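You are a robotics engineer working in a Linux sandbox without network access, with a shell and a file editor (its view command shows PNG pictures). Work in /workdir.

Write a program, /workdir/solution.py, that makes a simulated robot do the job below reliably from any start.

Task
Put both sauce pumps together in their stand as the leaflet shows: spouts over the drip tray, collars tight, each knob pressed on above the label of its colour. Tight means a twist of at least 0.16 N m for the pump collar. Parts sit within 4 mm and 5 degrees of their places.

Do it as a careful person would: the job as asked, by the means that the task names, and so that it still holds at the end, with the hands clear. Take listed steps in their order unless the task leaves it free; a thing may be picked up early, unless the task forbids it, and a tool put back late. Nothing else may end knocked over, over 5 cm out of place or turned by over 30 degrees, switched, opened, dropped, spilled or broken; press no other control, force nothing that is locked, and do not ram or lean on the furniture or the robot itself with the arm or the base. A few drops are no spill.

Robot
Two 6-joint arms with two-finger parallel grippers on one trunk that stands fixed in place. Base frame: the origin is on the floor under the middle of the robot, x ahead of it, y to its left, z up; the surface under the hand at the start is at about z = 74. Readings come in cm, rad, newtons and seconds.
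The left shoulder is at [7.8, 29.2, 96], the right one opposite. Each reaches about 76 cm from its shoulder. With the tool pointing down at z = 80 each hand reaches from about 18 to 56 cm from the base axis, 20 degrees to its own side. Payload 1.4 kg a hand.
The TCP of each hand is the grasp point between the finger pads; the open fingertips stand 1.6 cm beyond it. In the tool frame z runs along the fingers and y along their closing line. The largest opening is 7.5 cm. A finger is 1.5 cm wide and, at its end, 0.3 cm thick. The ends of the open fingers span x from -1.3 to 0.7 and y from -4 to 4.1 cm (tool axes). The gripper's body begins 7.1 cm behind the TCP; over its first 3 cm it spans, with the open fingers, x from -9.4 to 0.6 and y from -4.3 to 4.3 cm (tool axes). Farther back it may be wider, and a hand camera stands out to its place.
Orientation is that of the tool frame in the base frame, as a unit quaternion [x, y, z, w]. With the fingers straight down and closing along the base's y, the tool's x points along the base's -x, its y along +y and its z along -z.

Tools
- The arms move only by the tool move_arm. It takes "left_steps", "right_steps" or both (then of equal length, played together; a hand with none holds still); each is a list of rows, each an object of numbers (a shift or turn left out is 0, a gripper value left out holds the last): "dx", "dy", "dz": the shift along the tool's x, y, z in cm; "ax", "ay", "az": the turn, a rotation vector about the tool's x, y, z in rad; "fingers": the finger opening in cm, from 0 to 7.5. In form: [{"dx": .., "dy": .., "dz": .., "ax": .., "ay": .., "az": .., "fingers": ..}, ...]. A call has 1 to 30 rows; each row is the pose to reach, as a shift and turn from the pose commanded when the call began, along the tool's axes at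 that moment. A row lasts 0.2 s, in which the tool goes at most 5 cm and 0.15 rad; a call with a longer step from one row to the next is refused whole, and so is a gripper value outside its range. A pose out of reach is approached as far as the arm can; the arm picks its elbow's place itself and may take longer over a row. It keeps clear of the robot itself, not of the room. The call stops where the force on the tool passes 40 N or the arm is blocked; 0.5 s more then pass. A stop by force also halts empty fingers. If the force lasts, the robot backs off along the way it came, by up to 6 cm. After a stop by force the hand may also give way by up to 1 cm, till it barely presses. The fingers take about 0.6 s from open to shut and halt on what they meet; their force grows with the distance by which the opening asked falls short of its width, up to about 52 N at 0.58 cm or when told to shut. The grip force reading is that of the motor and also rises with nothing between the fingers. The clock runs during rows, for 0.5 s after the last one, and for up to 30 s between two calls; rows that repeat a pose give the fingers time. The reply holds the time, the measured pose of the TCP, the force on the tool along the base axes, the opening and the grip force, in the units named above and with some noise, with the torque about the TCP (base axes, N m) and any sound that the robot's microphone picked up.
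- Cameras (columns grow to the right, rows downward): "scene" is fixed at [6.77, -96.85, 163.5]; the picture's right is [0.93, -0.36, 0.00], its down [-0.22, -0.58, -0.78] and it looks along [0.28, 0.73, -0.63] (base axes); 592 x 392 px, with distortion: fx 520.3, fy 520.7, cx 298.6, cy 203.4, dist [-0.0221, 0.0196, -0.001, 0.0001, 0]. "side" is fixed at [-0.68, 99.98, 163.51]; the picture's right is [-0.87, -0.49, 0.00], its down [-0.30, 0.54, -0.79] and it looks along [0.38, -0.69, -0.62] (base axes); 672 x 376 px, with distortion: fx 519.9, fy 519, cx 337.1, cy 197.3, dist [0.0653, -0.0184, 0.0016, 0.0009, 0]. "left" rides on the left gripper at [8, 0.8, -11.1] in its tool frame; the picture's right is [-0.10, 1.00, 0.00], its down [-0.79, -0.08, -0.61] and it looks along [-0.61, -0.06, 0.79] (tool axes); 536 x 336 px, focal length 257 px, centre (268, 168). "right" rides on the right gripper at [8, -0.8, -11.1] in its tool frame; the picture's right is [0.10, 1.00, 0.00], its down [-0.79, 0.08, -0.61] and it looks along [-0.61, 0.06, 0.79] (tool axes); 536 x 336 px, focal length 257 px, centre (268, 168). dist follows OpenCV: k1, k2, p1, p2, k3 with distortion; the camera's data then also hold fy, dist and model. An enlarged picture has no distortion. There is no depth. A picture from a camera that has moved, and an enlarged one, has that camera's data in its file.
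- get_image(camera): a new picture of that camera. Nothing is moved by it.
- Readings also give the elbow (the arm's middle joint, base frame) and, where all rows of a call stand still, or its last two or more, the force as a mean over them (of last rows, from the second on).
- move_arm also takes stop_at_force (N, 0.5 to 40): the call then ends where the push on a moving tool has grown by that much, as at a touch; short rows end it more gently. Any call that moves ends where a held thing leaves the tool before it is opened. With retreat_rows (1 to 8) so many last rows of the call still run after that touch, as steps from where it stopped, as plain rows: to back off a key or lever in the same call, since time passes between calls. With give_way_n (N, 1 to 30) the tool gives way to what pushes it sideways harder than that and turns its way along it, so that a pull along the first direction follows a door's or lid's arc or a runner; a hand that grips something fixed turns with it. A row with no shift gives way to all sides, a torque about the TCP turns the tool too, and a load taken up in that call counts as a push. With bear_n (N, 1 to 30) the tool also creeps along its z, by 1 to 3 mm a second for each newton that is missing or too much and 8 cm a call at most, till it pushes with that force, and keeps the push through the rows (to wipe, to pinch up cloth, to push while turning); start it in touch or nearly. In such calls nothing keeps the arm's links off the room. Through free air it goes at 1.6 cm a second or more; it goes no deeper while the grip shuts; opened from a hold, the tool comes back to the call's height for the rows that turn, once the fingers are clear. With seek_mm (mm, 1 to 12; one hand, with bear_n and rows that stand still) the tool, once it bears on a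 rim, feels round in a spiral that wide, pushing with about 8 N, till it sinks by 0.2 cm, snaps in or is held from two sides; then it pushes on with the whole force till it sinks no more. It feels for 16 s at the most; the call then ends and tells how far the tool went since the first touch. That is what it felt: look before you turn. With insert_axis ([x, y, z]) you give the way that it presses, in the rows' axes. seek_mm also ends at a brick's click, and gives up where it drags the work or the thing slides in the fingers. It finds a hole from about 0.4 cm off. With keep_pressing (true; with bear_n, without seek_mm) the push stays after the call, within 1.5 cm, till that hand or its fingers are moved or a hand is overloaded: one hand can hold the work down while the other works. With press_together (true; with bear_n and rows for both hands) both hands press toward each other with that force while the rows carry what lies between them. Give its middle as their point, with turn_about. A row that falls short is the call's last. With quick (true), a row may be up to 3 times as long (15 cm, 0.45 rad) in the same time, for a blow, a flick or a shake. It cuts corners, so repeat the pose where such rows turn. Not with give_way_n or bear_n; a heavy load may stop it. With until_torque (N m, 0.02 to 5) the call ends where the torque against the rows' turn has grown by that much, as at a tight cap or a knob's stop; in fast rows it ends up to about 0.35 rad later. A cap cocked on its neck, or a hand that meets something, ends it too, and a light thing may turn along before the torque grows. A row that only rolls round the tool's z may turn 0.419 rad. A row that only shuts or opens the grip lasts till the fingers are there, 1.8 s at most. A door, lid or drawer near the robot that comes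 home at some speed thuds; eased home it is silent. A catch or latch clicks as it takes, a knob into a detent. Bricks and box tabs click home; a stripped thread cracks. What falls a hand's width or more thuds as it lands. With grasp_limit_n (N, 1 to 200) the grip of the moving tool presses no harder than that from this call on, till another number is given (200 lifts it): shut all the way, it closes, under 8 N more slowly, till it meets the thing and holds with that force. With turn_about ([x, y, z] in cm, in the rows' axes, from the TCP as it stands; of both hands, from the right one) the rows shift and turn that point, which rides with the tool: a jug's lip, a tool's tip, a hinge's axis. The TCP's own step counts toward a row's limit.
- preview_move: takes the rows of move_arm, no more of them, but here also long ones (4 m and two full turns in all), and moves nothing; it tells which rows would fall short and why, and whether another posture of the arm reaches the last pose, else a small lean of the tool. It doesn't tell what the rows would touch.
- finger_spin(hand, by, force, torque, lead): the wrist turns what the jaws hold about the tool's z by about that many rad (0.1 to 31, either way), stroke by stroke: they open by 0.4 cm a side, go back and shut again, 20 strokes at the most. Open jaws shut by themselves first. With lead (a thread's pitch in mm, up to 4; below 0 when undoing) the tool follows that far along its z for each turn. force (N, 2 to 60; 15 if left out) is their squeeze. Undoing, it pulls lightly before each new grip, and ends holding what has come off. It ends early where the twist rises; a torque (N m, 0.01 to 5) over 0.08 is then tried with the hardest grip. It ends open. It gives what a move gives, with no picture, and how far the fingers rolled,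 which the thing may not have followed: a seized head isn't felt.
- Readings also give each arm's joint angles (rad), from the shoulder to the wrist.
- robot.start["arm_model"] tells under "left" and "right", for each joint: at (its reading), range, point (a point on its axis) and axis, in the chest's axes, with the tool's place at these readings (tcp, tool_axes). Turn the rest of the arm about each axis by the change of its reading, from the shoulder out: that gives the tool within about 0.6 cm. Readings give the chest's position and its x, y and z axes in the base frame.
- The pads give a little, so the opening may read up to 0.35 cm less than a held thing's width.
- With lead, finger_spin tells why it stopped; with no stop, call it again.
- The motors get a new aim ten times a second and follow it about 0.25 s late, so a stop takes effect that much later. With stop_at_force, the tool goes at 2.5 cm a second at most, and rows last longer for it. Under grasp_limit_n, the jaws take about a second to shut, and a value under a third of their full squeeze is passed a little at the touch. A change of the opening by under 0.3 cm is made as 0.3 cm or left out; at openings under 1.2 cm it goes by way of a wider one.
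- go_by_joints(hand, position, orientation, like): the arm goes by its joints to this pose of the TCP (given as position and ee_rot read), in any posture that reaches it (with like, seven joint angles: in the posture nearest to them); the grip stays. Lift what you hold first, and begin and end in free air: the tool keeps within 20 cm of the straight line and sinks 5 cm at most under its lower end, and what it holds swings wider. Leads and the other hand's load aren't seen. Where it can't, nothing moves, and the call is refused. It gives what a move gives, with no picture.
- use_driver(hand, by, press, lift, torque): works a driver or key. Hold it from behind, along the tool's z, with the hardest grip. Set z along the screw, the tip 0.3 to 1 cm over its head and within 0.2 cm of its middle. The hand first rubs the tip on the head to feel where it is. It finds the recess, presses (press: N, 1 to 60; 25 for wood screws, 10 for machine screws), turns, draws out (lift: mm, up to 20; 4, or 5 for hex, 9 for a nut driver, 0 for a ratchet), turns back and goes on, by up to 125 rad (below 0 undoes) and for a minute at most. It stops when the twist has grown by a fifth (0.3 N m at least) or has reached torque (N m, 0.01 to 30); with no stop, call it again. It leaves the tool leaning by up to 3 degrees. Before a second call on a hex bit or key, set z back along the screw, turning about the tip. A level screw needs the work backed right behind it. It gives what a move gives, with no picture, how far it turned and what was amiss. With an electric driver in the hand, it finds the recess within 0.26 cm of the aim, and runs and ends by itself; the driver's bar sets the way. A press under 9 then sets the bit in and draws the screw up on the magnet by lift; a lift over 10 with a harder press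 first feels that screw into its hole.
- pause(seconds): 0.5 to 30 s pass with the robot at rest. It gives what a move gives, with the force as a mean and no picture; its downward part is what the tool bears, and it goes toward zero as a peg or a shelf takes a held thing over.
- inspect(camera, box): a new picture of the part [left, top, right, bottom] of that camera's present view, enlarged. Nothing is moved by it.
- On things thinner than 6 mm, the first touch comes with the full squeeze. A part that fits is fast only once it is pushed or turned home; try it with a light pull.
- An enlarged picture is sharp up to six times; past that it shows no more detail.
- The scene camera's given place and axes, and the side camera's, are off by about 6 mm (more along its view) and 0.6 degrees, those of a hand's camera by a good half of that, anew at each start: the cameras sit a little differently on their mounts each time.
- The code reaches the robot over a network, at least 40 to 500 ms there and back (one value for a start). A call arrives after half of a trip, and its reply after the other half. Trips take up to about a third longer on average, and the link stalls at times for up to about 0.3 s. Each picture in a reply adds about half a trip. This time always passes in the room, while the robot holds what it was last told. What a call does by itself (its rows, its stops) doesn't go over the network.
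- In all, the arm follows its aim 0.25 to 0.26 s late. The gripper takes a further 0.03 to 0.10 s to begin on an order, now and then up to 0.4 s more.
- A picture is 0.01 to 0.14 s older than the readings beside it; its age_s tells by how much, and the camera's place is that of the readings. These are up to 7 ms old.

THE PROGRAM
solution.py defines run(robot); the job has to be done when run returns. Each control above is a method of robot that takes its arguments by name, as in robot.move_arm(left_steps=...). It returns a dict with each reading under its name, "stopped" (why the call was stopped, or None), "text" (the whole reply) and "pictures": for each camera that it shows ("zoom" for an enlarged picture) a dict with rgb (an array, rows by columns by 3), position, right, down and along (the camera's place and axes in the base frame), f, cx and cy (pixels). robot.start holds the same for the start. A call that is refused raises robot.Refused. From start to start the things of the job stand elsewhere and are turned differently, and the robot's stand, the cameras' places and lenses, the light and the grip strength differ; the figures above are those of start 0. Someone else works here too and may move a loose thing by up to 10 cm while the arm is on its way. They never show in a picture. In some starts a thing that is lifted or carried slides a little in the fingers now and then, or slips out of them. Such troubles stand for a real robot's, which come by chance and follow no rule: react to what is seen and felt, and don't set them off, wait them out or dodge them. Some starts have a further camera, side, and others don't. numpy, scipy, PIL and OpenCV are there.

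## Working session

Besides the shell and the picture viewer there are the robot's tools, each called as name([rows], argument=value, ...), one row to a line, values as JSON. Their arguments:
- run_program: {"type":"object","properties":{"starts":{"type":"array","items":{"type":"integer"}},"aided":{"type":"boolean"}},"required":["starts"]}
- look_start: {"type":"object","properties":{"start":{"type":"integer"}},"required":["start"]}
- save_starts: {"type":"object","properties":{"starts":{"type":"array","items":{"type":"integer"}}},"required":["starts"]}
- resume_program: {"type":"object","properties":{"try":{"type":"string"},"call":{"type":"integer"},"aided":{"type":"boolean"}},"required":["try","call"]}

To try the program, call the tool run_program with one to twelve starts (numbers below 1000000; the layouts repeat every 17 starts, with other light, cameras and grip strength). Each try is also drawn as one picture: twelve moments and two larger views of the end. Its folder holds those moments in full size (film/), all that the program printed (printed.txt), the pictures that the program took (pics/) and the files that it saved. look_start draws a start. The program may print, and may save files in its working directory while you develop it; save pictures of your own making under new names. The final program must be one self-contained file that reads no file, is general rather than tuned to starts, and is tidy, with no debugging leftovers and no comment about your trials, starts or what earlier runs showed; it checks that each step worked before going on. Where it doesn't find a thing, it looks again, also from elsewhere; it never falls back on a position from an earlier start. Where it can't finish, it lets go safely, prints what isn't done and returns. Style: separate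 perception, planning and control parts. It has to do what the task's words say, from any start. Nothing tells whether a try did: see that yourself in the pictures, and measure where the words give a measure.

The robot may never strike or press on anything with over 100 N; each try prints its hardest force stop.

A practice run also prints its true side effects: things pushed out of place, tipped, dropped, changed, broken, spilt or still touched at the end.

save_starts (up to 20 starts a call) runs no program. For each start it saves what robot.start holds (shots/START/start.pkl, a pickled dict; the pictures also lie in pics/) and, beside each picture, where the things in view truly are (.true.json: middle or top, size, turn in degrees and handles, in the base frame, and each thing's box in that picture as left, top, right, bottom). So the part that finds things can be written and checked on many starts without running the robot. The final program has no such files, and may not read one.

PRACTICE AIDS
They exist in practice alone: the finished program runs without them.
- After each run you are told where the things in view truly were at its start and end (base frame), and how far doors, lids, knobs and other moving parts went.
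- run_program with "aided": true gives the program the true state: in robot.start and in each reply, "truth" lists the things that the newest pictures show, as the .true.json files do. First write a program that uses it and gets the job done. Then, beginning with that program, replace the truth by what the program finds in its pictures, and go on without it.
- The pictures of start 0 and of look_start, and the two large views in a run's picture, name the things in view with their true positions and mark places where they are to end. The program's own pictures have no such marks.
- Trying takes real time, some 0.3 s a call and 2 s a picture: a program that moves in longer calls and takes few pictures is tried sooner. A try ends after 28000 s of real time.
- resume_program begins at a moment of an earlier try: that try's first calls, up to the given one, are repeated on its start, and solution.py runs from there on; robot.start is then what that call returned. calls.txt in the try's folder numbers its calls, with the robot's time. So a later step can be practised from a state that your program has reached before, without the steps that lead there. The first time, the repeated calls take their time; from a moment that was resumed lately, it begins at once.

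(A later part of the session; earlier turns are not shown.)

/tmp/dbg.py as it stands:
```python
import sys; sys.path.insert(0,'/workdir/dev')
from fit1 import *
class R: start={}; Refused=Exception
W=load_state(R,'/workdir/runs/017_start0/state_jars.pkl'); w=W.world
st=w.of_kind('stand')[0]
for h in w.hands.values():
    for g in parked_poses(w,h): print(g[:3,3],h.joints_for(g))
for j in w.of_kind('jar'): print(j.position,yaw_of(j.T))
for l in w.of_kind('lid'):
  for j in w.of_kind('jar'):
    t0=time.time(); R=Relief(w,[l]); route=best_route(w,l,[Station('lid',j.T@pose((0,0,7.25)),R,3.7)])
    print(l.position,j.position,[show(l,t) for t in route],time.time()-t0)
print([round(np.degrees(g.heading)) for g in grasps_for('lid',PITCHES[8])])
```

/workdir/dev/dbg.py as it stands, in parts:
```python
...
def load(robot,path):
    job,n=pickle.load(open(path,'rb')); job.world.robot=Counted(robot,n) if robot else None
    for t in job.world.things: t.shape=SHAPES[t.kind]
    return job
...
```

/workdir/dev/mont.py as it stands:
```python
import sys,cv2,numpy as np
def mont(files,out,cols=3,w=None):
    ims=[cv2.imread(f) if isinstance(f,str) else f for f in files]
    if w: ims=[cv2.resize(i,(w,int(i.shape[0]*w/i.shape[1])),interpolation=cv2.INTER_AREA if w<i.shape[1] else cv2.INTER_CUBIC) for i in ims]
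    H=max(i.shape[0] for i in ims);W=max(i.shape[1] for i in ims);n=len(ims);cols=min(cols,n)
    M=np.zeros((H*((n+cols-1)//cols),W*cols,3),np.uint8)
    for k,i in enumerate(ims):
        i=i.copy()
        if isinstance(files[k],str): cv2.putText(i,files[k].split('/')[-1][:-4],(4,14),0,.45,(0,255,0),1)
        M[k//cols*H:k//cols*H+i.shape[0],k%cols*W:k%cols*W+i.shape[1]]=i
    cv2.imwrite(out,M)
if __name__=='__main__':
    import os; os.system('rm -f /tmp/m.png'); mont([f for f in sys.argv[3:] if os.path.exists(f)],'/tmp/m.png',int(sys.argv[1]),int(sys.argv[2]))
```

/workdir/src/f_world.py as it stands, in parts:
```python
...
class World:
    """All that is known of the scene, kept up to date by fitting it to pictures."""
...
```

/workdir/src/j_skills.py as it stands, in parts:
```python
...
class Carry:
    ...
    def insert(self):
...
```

View /tmp/m.png

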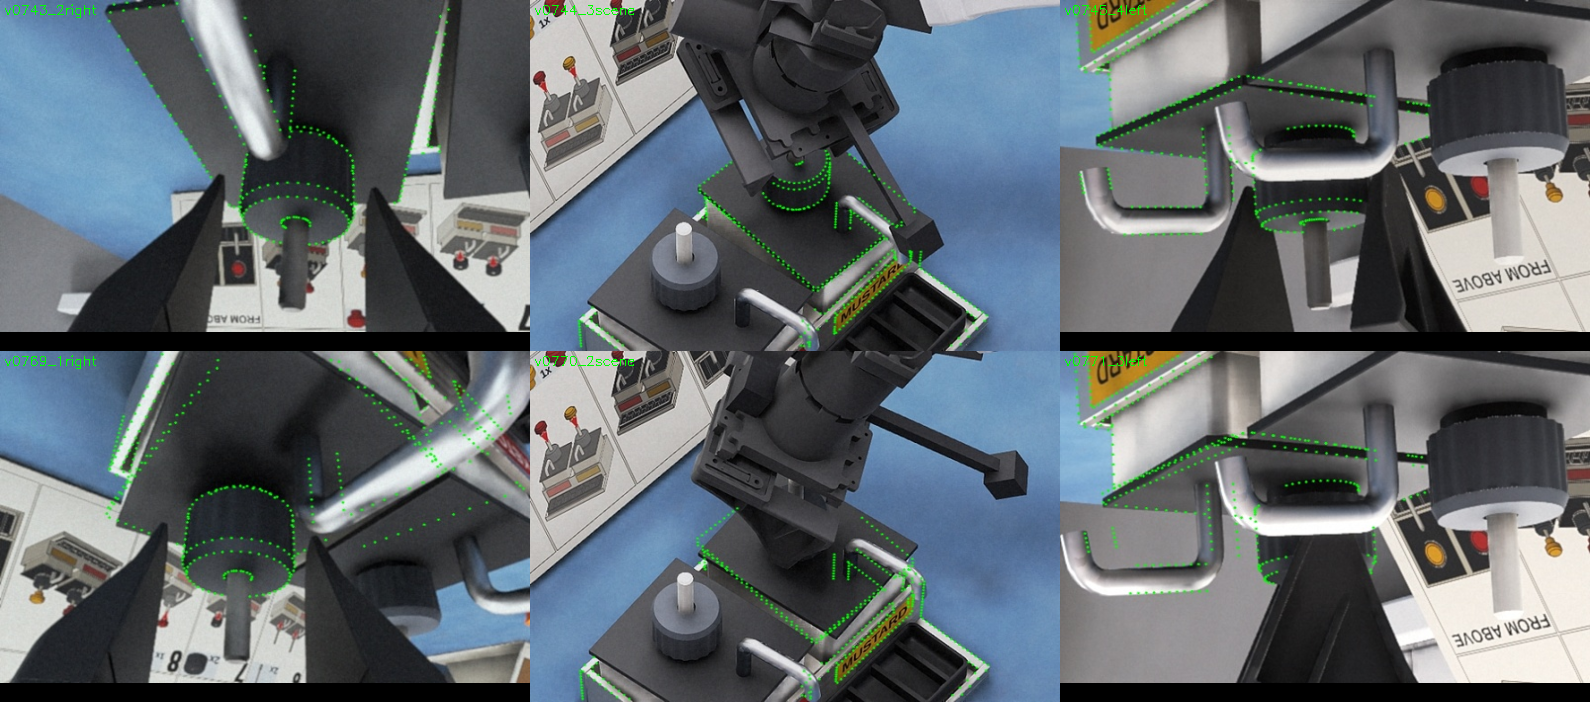

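```bash
cd /workdir/runs/027_start34; grep -E "MOVE|TROUBLE|released" log.txt | cut -c1-130 | head -40; awk -F'[][]' '$2>=295 && $2<=385' log.txt | cut -c1-130 | head -70
```

```text
[40] MOVE tray [35.  4. 74.] 174 tilt 0 cost 2.8 left p 34 h -6 0 to [48.  2. 74.] -180 t33
[77]    released [ 0.05  0.16 -0.  ] [-0.05 -0.13  0.03] 0.83
[77] MOVE jar [51. 17. 74.] 174 tilt 0 cost 2.7 left p 34 h -6 0 to [57.  7. 74.] -180 t60
[116]    released [ 0.13 -0.13 -0.01] [-0.27  0.04  0.24] 0.79
[116] MOVE jar [ 50. -18.  74.] 6 tilt 0 cost 2.4 right p 42 h 6 0 to [57. -4. 74.] 0 t89
[154]    released [ 0.1  -0.06  0.03] [-0.68 -0.06  0.11] 0.91
[154] MOVE lid [ 69. -33.  74.] -150 tilt 0 cost 2.7 right p 46 h -10 40 to [ 53. -32.  74.] -100 t126
[181]    released [0.14 0.18 0.01] [ 0.01 -0.01  0.2 ] 0.86
[181] MOVE lid [ 53. -32.  74.] -100 tilt 0 cost 2.6 right p 46 h -70 30 to [57. -4. 82.] 0 t147
[219]    released [ 0.01 -0.05  0.04] [ 0.04 -0.05  0.25] 0.94
[219] MOVE lid [59. 36. 74.] 85 tilt 0 cost 2.5 left p 42 h 55 -30 to [57.  7. 82.] 0 t181
[255]    released [-0.08 -0.17  0.04] [ 0.11  0.08 -0.27] 0.91
[255] MOVE barrel [34. 26. 74.] 0 tilt 0 cost 3.1 right p 54 h 60 10 to [58. -4. 76.] 0 t212
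[296]    released [-0.01 -0.04 -0.01] [ -0.27   0.17 -50.84] 0.94
[296] MOVE barrel [39. 44. 74.] 0 tilt 0 cost 2.7 left p 46 h 20 -20 to [58.  7. 76.] 0 t250
[335]    released [-0.03 -0.06 -0.04] [ -0.21  -0.07 -40.39] 0.87
[335] MOVE plunger [41. 20. 74.] 0 tilt 0 cost 2.7 right p 54 h 60 30 to [58. -3. 76.] -50 t282
[443] TROUBLE the plunger does not go in
[458]    released [ 0.39 -0.22  0.  ] [  0.01  -0.   -60.33] 0.97
[461] MOVE plunger [ 57. -29.  74.] -60 tilt 0 cost 2.7 right p 54 h 0 30 to [58. -4. 76.] -50 t393
[572] TROUBLE the plunger does not go in
[587]    released [ 0.41  0.04 -0.  ] [  0.    -0.03 -59.92] 0.56
[590] MOVE plunger [ 57. -28.  74.] -60 tilt 0 cost 2.7 right p 54 h 0 30 to [58. -4. 76.] -50 t511
[686]    released [0.   0.05 0.86] [ 0.41 -0.21 22.74] 0.95
[686] MOVE plunger [57. -4. 77.] -28 tilt 0 cost 2.6 right p 54 h 22 29 to [57. -4. 76.] -51 t606
[819] TROUBLE the plunger does not go in
[833]    released [-0.12 -0.33  0.01] [ -0.    -0.04 -50.81] 0.97
[836] MOVE plunger [ 57. -29.  74.] -51 tilt 0 cost 2.6 right p 54 h -1 29 to [58. -4. 76.] -51 t765
[893]    released [-0.01  0.02 -0.  ] [ 0.02 -0.06 30.08] 0.91
[893] MOVE plunger [41. 31. 74.] 0 tilt 0 cost 2.6 left p 46 h 0 -20 to [58.  7. 76.] -40 t816
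[933]    released [0.07 0.09 0.24] [ 0.36 -0.51 19.84] 0.91
[933] MOVE collar [ 35. -14.  74.] 0 tilt 0 cost 2.6 left p 46 h -60 -20 to [57.  7. 84.] -20 t849
[972]    released [ 0.04  0.05 -0.1 ] [ 0.01 -0.1  60.24] 0.91
[1100] MOVE collar [ 40. -22.  74.] 0 tilt 0 cost 3.0 right p 46 h -30 19 to [58. -4. 84.] -21 t1031
[1137]    released [-0.   -0.03  0.06] [-0.14 -0.08 69.09] 0.91
[1345] MOVE knob [ 41. -29.  74.] 0 tilt 0 cost 3.9 right p 50 h 30 36 to [58.  7. 89.] -24 t1298
[1390]    released [ 0.09 -0.32 -0.31] [-0.04 -0.21 30.66] 0.94
[1390] MOVE knob [ 33. -31.  74.] 0 tilt 0 cost 2.8 right p 50 h -60 28 to [58. -3. 89.] -22 t1339
[1440]    released [ 0.01 -0.01 -0.2 ] [ -0.08  -0.18 109.49] 0.94
[295]      v left x6.0 s0.85 u2.3  barr54 lid92 jar88 stan94
[296]      v side x6.0 s0.79 u1.3  barr75 lid76 jar89 stan83
[296]    released [-0.01 -0.04 -0.01] [ -0.27   0.17 -50.84] 0.94
[296] SAVED barrel-1
[296] MOVE barrel [39. 44. 74.] 0 tilt 0 cost 2.7 left p 46 h 20 -20 to [58.  7. 76.] 0 t250
[299]      v left x3.1 s0.83 u1.7  barr82 rack98
[303]      v left x1.9 s0.87 u2.1  barr87
[304]    closed 3.2 [0.9]
[306]      v left x1.9 s0.80 u0.9  barr80
[306]    in hand [ 0.13 -0.01  0.16] [-0.3   0.75  0.19]
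[308]      v left x1.9 s0.77 u0.3  barr77
[308]    in hand [ 0.1  -0.01  0.21] [-0.32  0.71  0.2 ]
[309]      v left x1.9 s0.68 u0.4  barr68
[311]      v left x1.9 s0.78 u0.1  barr78
[311]    in hand [ 0.1  -0.01  0.21] [-0.34  0.61  0.18]
[312]      v left x1.9 s0.78 u0.4  barr77 lid98
[313]      v scene x6.0 s0.85 u1.7  barr89 lid81 jar90 stan94
[314]      v right x5.2 s0.87 u0.7  barr82 lid90 jar94 stan89
[315]      v side x5.4 s0.78 u0.9  barr80 lid76 jar92 stan84
[320]    lined up [4.4, 1.6, 1.6, 0.7, 1.7, 0.7] [-0.06  0.03  9.23] [0.46 0.49 0.54]
[321]    down [ 0.07 -0.03  8.73] 0.8
[322]    down [ 0.12 -0.03  8.18] 0.8
[323]    down [0.16 0.01 6.44] 2.0
[324]    down [ 0.12 -0.03  4.67] 2.0
[325]    down [0.03 0.02 2.9 ] 2.0
[326]    down [ 0.15 -0.11  1.2 ] 2.0
[327]    down [ 0.09  0.02 -0.02] 1.3968176038197384
[332]      v left x2.8 s0.73 u1.6  barr80 lid64 jar100
[333]      v scene x6.0 s0.80 u3.4  barr81 lid79 jar42 stan94
[334]      v right x6.0 s0.91 u2.1  barr87 lid93 jar55 stan94
[335]      v side x6.0 s0.80 u1.4  barr80 lid77 jar14 stan88
[335]    released [-0.03 -0.06 -0.04] [ -0.21  -0.07 -40.39] 0.87
[335] SAVED barrel1
[335] MOVE plunger [41. 20. 74.] 0 tilt 0 cost 2.7 right p 54 h 60 30 to [58. -3. 76.] -50 t282
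[338]      v right x3.3 s0.97 u2.0  plun97 plun97 rack97
[342]      v right x1.7 s0.95 u1.8  plun95
[344]    closed 0.86 [1.6, 0.4]
[346]      v right x1.7 s0.97 u0.2  plun97
[346]    in hand [0.03 0.   0.01] [-0.1   0.05 -0.03]
[348]      v right x1.7 s0.92 u0.8  plun92
[348]    in hand [-0.03  0.    0.09] [-0.25 -1.94  0.14]
[349]      v right x1.7 s0.93 u0.3  plun93
[351]      v right x1.7 s0.87 u2.2  plun87
[351]    in hand [-0.12  0.    0.19] [-0.56 -4.94  0.63]
[352]      v right x1.7 s0.87 u0.7  plun87
[353]      v scene x5.2 s0.63 u0.9  plun11 barr60 lid75 jar83 stan93
[354]      v left x4.1 s0.72 u1.1  plun38 barr62 lid93 jar94
[355]      v side x4.3 s0.69 u1.9  plun27 barr67 lid80 jar97 stan89
[361]    lined up [6.2, 1.6, 1.3, 1.5, 0.9, 1.4, 1.1] [ 0.07  0.07 10.13] [0.54 0.62 0.93]
[362]    down [0.1  0.32 9.68] 0.8
[363]    bear [0.1  0.22 9.57]
[365]      v right x1.7 s0.87 u0.9  plun87
[365]    in hand [-0.08 -0.01  0.37] [-1.04 -3.89  0.54]
[366]      v right x1.7 s0.85 u0.5  plun85
[367]      v scene x5.4 s0.66 u1.0  plun15 barr63 lid77 jar90 stan93
[368]      v left x4.3 s0.74 u1.7  plun36 barr76 lid91 jar98
[369]      v side x4.5 s0.70 u1.6  plun35 barr56 lid82 jar90 stan90
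[370]    lined up [3.4, 0.4] [ 0.03  0.02 10.11] [0.38 0.46 0.65]
[371]    down [0.01 0.38 9.6 ] 0.8
[372]    down [0.11 0.68 9.55] 0.8
[373]    bear [0.02 0.27 9.42]
[375]      v right x1.7 s0.81 u0.5  plun81
[375]    in hand [-0.02 -0.    0.29] [-0.84 -3.48  0.7 ]
[376]      v right x1.7 s0.84 u0.2  plun84
[377]      v scene x5.4 s0.66 u0.5  plun15 barr69 lid76 jar89 stan92
[378]      v left x4.3 s0.73 u1.6  plun33 barr70 lid93 jar98
[379]      v side x4.5 s0.69 u2.3  plun35 barr56 lid81 jar90 stan90
[384]    lined up [4.4, 1.4, 1.6, 0.8, 0.8, 0.3] [-0.05  0.07 10.04] [0.4  0.55 0.84]
[385]    down [0.01 0.3  9.61] 0.8
```

```bash
cd /workdir/runs/027_start34; python3 ../../dev/mont.py 3 530 v0346* v0348* v0351* v0353* v0354* v0355*;  awk -F'[][]' '$2>=590 && $2<=690' log.txt | grep -E "in hand|released|plun" | cut -c1-130 | head -40
```

```text
[590] MOVE plunger [ 57. -28.  74.] -60 tilt 0 cost 2.7 right p 54 h 0 30 to [58. -4. 76.] -50 t511
[592]      v right x3.4 s0.49 u1.3  plun49
[595]      v right x1.7 s0.67 u1.5  plun67
[600]      v right x1.7 s0.80 u1.9  plun80
[600]    in hand [-0.16  0.03 -0.3 ] [-0.76  1.    0.19]
[602]      v right x1.6 s0.76 u1.2  plun76
[602]    in hand [-0.18  0.03 -0.5 ] [-1.21  2.74  0.02]
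[603]      v right x1.6 s0.81 u0.3  plun81
[605]      v right x1.6 s0.80 u0.5  plun80
[605]    in hand [-0.1   0.03 -0.59] [-1.47  2.82 -0.11]
[606]      v right x1.6 s0.85 u0.2  plun85
[607]      v scene x5.3 s0.71 u1.1  plun35 barr63 lid80 jar94 stan94
[608]      v left x4.2 s0.76 u1.9  plun43 barr69 lid95 jar98
[609]      v side x4.4 s0.68 u1.0  plun26 barr59 lid83 jar90 stan89
[617]      v right x1.6 s0.88 u0.8  plun88
[617]    in hand [ 0.13  0.03 -0.84] [-0.88  0.39  0.65]
[618]      v right x1.6 s0.91 u0.5  plun91
[619]      v scene x5.3 s0.69 u0.5  plun34 barr60 lid75 jar94 stan95
[620]      v left x4.2 s0.73 u1.9  plun38 barr67 lid93 jar98
[621]      v side x4.4 s0.69 u1.1  plun35 barr58 lid82 jar90 stan89
[629]      v right x1.6 s0.86 u0.6  plun86
[629]    in hand [ 0.21  0.01 -0.93] [-1.58  0.69  0.35]
[630]      v right x1.6 s0.86 u0.1  plun86
[631]      v scene x5.3 s0.69 u1.5  plun20 barr66 lid79 jar94 stan96
[632]      v left x4.2 s0.75 u1.4  plun47 barr66 lid93 jar99
[633]      v side x4.4 s0.73 u2.0  plun49 barr60 lid84 jar84 stan90
[651]      v right x1.6 s0.88 u0.9  plun88
[651]    in hand [ 0.13  0.01 -0.86] [-2.02  2.77  0.44]
[652]      v right x1.6 s0.81 u3.6  plun87 barr90 lid72
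[653]      v scene x6.0 s0.75 u5.0  plun15 barr70 lid71 jar44 stan96
[654]      v left x5.5 s0.83 u1.4  plun52 barr59 lid93 jar65 stan93
[655]      v side x6.0 s0.78 u1.9  plun33 barr76 lid75 jar78 stan87
[665]      v right x1.6 s0.90 u0.3  plun90
[665]    in hand [ 0.11  0.02 -0.82] [-2.35  3.16  0.26]
[666]      v right x1.6 s0.62 u2.4  plun95 barr64 lid57
[667]      v scene x6.0 s0.58 u2.5  plun33 barr39 lid47 jar69 stan85
[668]      v left x5.5 s0.60 u2.2  plun37 barr36 lid58 jar60 stan96
[669]      v side x6.0 s0.50 u1.0  plun29 barr32 lid42 jar86 stan80
[683]      v right x2.6 s0.87 u1.7  plun87 barr91 lid74
[684]      v scene x6.0 s0.78 u2.3  plun95 barr75 lid72 jar65 stan90
```

View /tmp/m.png

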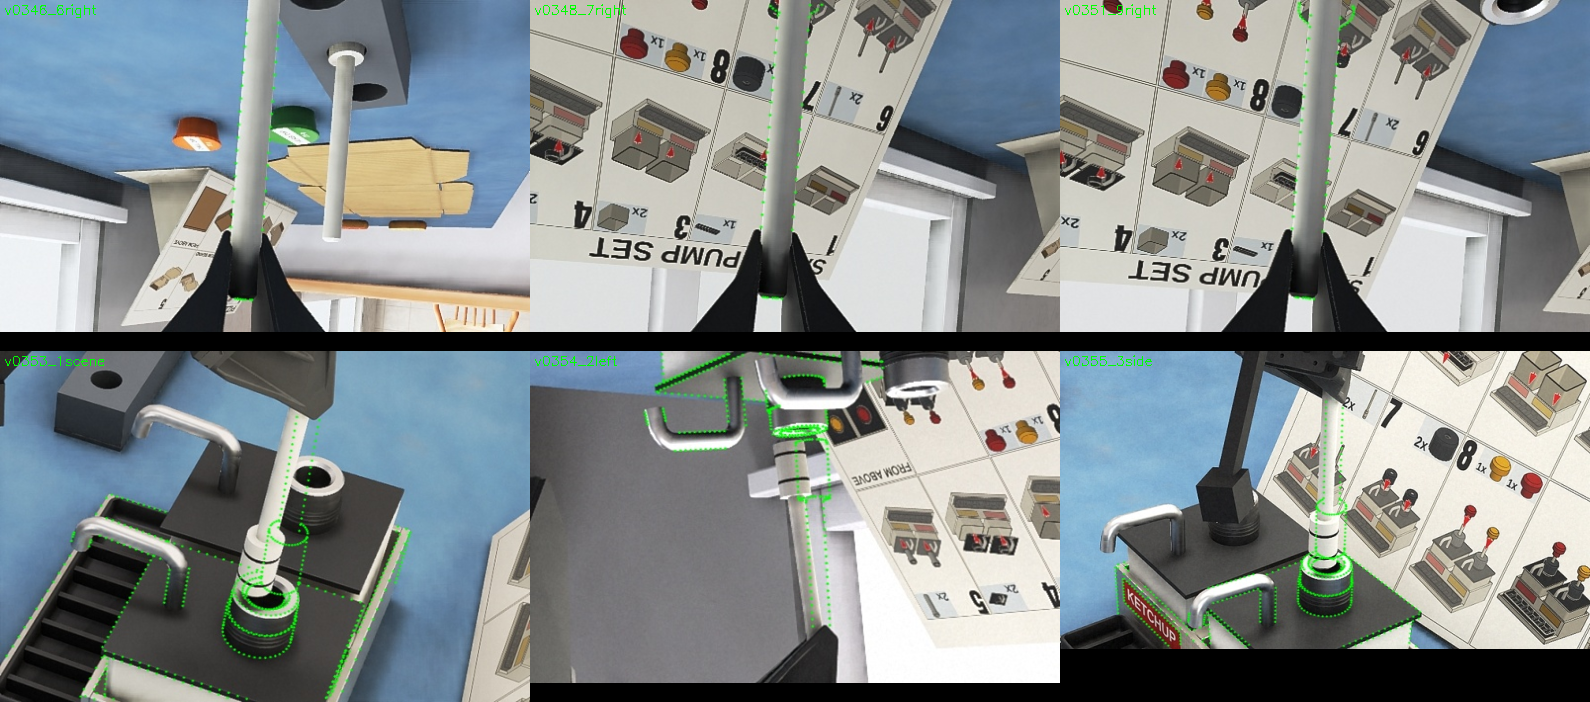

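```bash
cd /workdir/runs; for s in 34 37; do echo == $s; grep -E "stroke|STOP|sweep" 027_start$s/log.txt | cut -c1-110; done; cat ../dev/models.py | sed -n '/def from_truth/,$p'; python3 - <<'E'
import json
d=json.load(open('/workdir/shots/0/pics/000_scene.true.json')) if __import__('os').path.exists('/workdir/shots/0/pics/000_scene.true.json') else None
print(str(d)[:1500])
E
ls /workdir/shots/0 /workdir/shots/0/pics
```

```text
== 34
[972]    sweep left [ 38.    30.   -61.67]
[985]    stroke [1.4] twist 0.06 height 2.20 [-0.32  0.11  0.  ]
[992]    stroke [3.6, 1.3] twist -0.05 height 2.16 [-0.29  0.17  0.  ]
[999]    stroke [3.1, 1.3] twist 0.02 height 2.08 [-0.33  0.08  0.  ]
[1006]    stroke [2.0, 0.5] twist 0.01 height 2.01 [-0.13  0.02  0.  ]
[1017]    stroke [1.7, 1.4] twist 0.05 height 1.94 [-0.06 -0.06  0.  ]
[1025]    stroke [2.5, 1.6, 1.1] twist 0.04 height 1.85 [-0.23  0.13  0.  ]
[1032]    stroke [2.5, 1.1] twist 0.05 height 1.78 [-0.09 -0.01  0.  ]
[1039]    stroke [2.2, 1.1] twist 0.45 height 1.71 [-0.03 -0.11  0.  ]
[1050]    stroke [2.5, 0.6] twist 0.56 height 1.71 [-0.06 -0.12  0.  ]
[1137]    sweep right [ 38.  70. -20.]
[1150]    stroke [0.6] twist -0.04 height 2.19 [-0.15 -0.13  0.  ]
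[1157]    stroke [3.0, 0.9] twist -0.04 height 2.11 [-0.12 -0.14  0.  ]
[1164]    stroke [2.1, 0.5] twist -0.06 height 2.05 [-0.   -0.06  0.  ]
[1171]    stroke [2.1, 0.5] twist -0.05 height 2.00 [-0.04 -0.09  0.  ]
[1182]    stroke [1.7, 1.1] twist 0.02 height 1.93 [-0.13 -0.11  0.  ]
[1189]    stroke [2.1, 1.4] twist -0.05 height 1.86 [ 0.05 -0.07  0.  ]
[1196]    stroke [2.3, 1.0] twist 0.01 height 1.78 [-0.07 -0.09  0.  ]
[1203]    stroke [2.0, 1.4] twist 0.27 height 1.72 [ 0.04 -0.11  0.  ]
[1214]    stroke [2.6, 0.7] twist 0.09 height 1.71 [-0.05 -0.11  0.  ]
[1221]    stroke [2.9, 0.6] twist 0.05 height 1.70 [-0.1  -0.12  0.  ]
[1228]    stroke [2.0, 0.6] twist 0.05 height 1.71 [-0.1 -0.1  0. ]
[1235]    stroke [2.2, 0.4] twist 0.10 height 1.71 [-0.09 -0.12  0.  ]
[1246]    stroke [1.9, 0.8] twist 0.11 height 1.70 [-0.11 -0.11  0.  ]
[1254]    stroke [1.8, 1.9, 0.8] twist 0.19 height 1.70 [-0.1  -0.09  0.  ]
[1261]    stroke [2.3, 0.8] twist 0.15 height 1.70 [-0.09 -0.1   0.  ]
[1268]    stroke [1.8, 0.7] twist 0.20 height 1.71 [-0.13 -0.11  0.  ]
[1276] STOP stopped in row 25 (right hand): the held thing left the tool; the commanded pose is now the measur
[1279]    stroke [2.1, 1.3] twist -0.09 height 1.68 [-0.12 -0.22  0.  ]
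[1288]    stroke [5.6, 2.8, 3.5, 1.1] twist 0.23 height 1.71 [-0.1  -0.11  0.  ]
[1296]    stroke [3.4, 1.9, 0.3] twist 0.30 height 1.71 [-0.08 -0.11  0.  ]
[1445]    sweep left [ 34.  20. -60.]
[1501]    sweep right [ 38.  50. -20.]
== 37
[418]    sweep left [ 30.    40.   -51.67]
[431]    stroke [1.3] twist 0.01 height 2.21 [ 0.09 -0.17  0.  ]
[438]    stroke [2.0, 1.0] twist 0.03 height 2.13 [-0.02 -0.11  0.  ]
[445]    stroke [2.0, 1.1] twist 0.09 height 2.10 [-0.14 -0.01  0.  ]
[453]    stroke [2.4, 2.2, 1.3] twist -0.02 height 2.02 [-0.07 -0.11  0.  ]
[464]    stroke [2.5, 1.6, 0.8] twist 0.01 height 1.93 [-0.11 -0.03  0.  ]
[471]    stroke [2.1, 0.7] twist 0.01 height 1.85 [-0.05 -0.11  0.  ]
[480]    stroke [2.5, 1.5, 1.6, 1.0] twist 0.04 height 1.77 [-0.07 -0.08  0.  ]
[489]    stroke [2.2, 1.8, 1.9, 2.0] twist 0.32 height 1.71 [ 0.05 -0.12  0.  ]
[499]    stroke [2.9, 1.4] twist 0.30 height 1.70 [-0.05 -0.13  0.  ]
[576]    sweep right [ 26.  70. -20.]
[591]    stroke [2.4, 2.2, 1.8, 0.7] twist 0.04 height 2.19 [-0.02  0.17  0.  ]
[598]    stroke [2.4, 1.3] twist 0.08 height 2.14 [ 0.03 -0.06  0.  ]
[605]    stroke [1.6, 0.8] twist 0.02 height 2.08 [ 0.12 -0.11  0.  ]
[612]    stroke [1.8, 1.1] twist 0.05 height 2.01 [-0.01 -0.14  0.  ]
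[622]    stroke [1.7, 0.6] twist 0.02 height 1.93 [ 0.   -0.09  0.  ]
[630]    stroke [2.8, 1.9, 0.8] twist 0.02 height 1.85 [ 0.   -0.14  0.  ]
[637]    stroke [2.2, 0.4] twist 0.06 height 1.78 [ 0.03 -0.14  0.  ]
[644]    stroke [2.4, 1.4] twist 0.24 height 1.70 [ 0.11 -0.13  0.  ]
[654]    stroke [2.0, 0.8] twist 0.16 height 1.70 [-0.03 -0.13  0.  ]
[661]    stroke [2.0, 0.4] twist 0.13 height 1.69 [-0.04 -0.14  0.  ]
[668]    stroke [2.1, 0.2] twist 0.22 height 1.70 [-0.06 -0.13  0.  ]
[675]    stroke [2.2, 0.4] twist 0.18 height 1.70 [-0.07 -0.13  0.  ]
[686]    stroke [2.3, 1.8, 0.7] twist 0.14 height 1.70 [-0.05 -0.13  0.  ]
[693]    stroke [1.8, 0.5] twist 0.13 height 1.69 [ 0.12 -0.15  0.  ]
[699]    stroke [1.5] twist 0.21 height 1.68 [-0.01 -0.14  0.  ]
[703] STOP stopped in row 29 (right hand): the held thing left the tool; the commanded pose is now the measure
[706]    stroke [2.3, 0.5] twist 0.01 height 1.69 [-0.37  0.35  0.  ]
[718]    stroke [6.1, 3.7, 2.6, 2.4] twist 0.29 height 1.72 [-0.14 -0.09  0.  ]
[722] STOP stopped in row 20 (right hand): the held thing left the tool; the commanded pose is now the measure
[725]    stroke [2.6, 0.9] twist -0.06 height 1.72 [-0.35  0.37  0.  ]
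[732]    stroke [3.4, 1.4] twist 0.33 height 1.73 [-0.09 -0.09  0.  ]
[739]    stroke [2.2, 1.2] twist 0.28 height 1.71 [-0.06 -0.14  0.  ]
[878]    sweep left [ 26.    40.   -51.67]
[881]    sweep right [ 26.  50. -30.]
def from_truth(t):
    n=t['name']; c=np.array(t['centre']); yaw=np.radians(t.get('yaw',0))
    for k in ('jar','lid','barrel','plunger','tray','collar','knob'):
        if n.endswith(k) and ('pump' in n or 'sauce' in n or 'drip' in n):
            z=t['foot_top_z'][0]
            if k in('jar','lid','tray'): yaw+=math.pi/2
            T=flat_pose(c[0],c[1],z,yaw)
            if k=='lid': T=T@pose((1.85,0,0))
            return k,T
    return None,None
{'time_s': 0.0, 'things': [{'name': 'sauce jar', 'centre': [51.1, 17.2, 78.0], 'size': [9.0, 11.0, 8.0], 'yaw': -96.0, 'tilt': 0, 'foot_top_z': [74.0, 82.0], 'box': [285, 140, 323, 184]}, {'name': 'pump lid', 'centre': [58.8, 34.0, 76.8], 'size': [9.4, 15.1, 5.7], 'yaw': -5.0, 'tilt': 0, 'foot_top_z': [74.0, 79.7], 'box': [300, 123, 321, 143]}, {'name': 'pump barrel', 'centre': [38.3, 44.0, 79.0], 'size': [3.4, 3.2, 10.1], 'yaw': -165.0, 'tilt': 0, 'foot_top_z': [74.0, 84.1], 'box': [224, 106, 237, 135]}, {'name': 'pump plunger', 'centre': [40.5, 31.2, 81.1], 'size': [1.9, 1.9, 13.4], 'yaw': -90.0, 'tilt': 0, 'foot_top_z': [74.4, 87.8], 'box': [247, 115, 252, 148]}, {'name': 'sauce jar', 'centre': [50.1, -18.0, 78.0], 'size': [9.0, 11.0, 8.0], 'yaw': -85.0, 'tilt': 0, 'foot_top_z': [74.0, 82.0], 'box': [321, 213, 380, 272]}, {'name': 'pump lid', 'centre': [69.8, -31.9, 76.8], 'size': [9.4, 15.1, 5.7], 'yaw': 120.0, 'tilt': 0, 'foot_top_z': [74.0, 79.7], 'box': [417, 240, 478, 300]}, {'name': 'pump barrel', 'centre': [33.7, 26.4, 79.0], 'size': [3.4, 3.2, 10.1], 'yaw': -94.0, 'tilt': 0, 'foot_top_z': [74.0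, 84.1], 'box': [225, 140, 237, 172]}, {'name': 'pump plunger', 'centre': [40.5, 20.2, 81.1], 'size': [1.9, 1.9, 13.4], 'yaw': -90.0, 'tilt': 0, 'foot_top_z': [74.4, 87.8]}, {'name': 'drip tray', 'centre': [35.2, 4.0, 74.9], 'size': [19.0, 5.3, 1.8], 'yaw': -96.0, 'tilt': 0, 'foot_top_z': [74.0, 75.8], 'box': [245, 187, 279, 239]}, {'name': 'pump collar', 'centre': [39.3, -21
/workdir/shots/0:
pics
start.pkl

/workdir/shots/0/pics:
000_left.json
000_left.png
000_left.true.json
000_right.json
000_right.png
000_right.true.json
000_scene.json
000_scene.png
000_scene.true.json
000_side.json
000_side.png
000_side.true.json
```

```bash
cd /workdir
cp -r src /tmp/src_027; timeout 100 python3 - <<'E'
import sys,glob; sys.path.insert(0,'dev')
from dbg import *
for s in (34,35,37):
    B=[]
    for p in sorted(glob.glob(f'runs/027_start{s}/state_*')):
        j=load(None,p); B+= [a.bias*1000 for a in j.worker.arms.values()]
    print(s,np.min(B,0),np.max(B,0))
E
cat dev/ex.py | sed -n '/def watchdog/,/^def /p' | head -12
```

```text
34 [ -2.36  -8.15 -11.19 -22.59  -2.66  -4.04] [ 1.44  0.64  5.46  6.69 15.92  4.7 ]
35 [ -4.21 -10.49  -7.66 -10.74  -4.37  -2.71] [2.05 0.31 3.52 4.77 3.24 2.56]
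37 [ -2.81 -10.25  -8.7  -29.4   -4.34  -3.86] [ 2.32  4.68  5.9   0.52 12.8   3.28]
def watchdog(seconds):
    def stop(*a): raise SystemExit('WATCHDOG')
    signal.signal(signal.SIGALRM,stop); signal.alarm(seconds)
```

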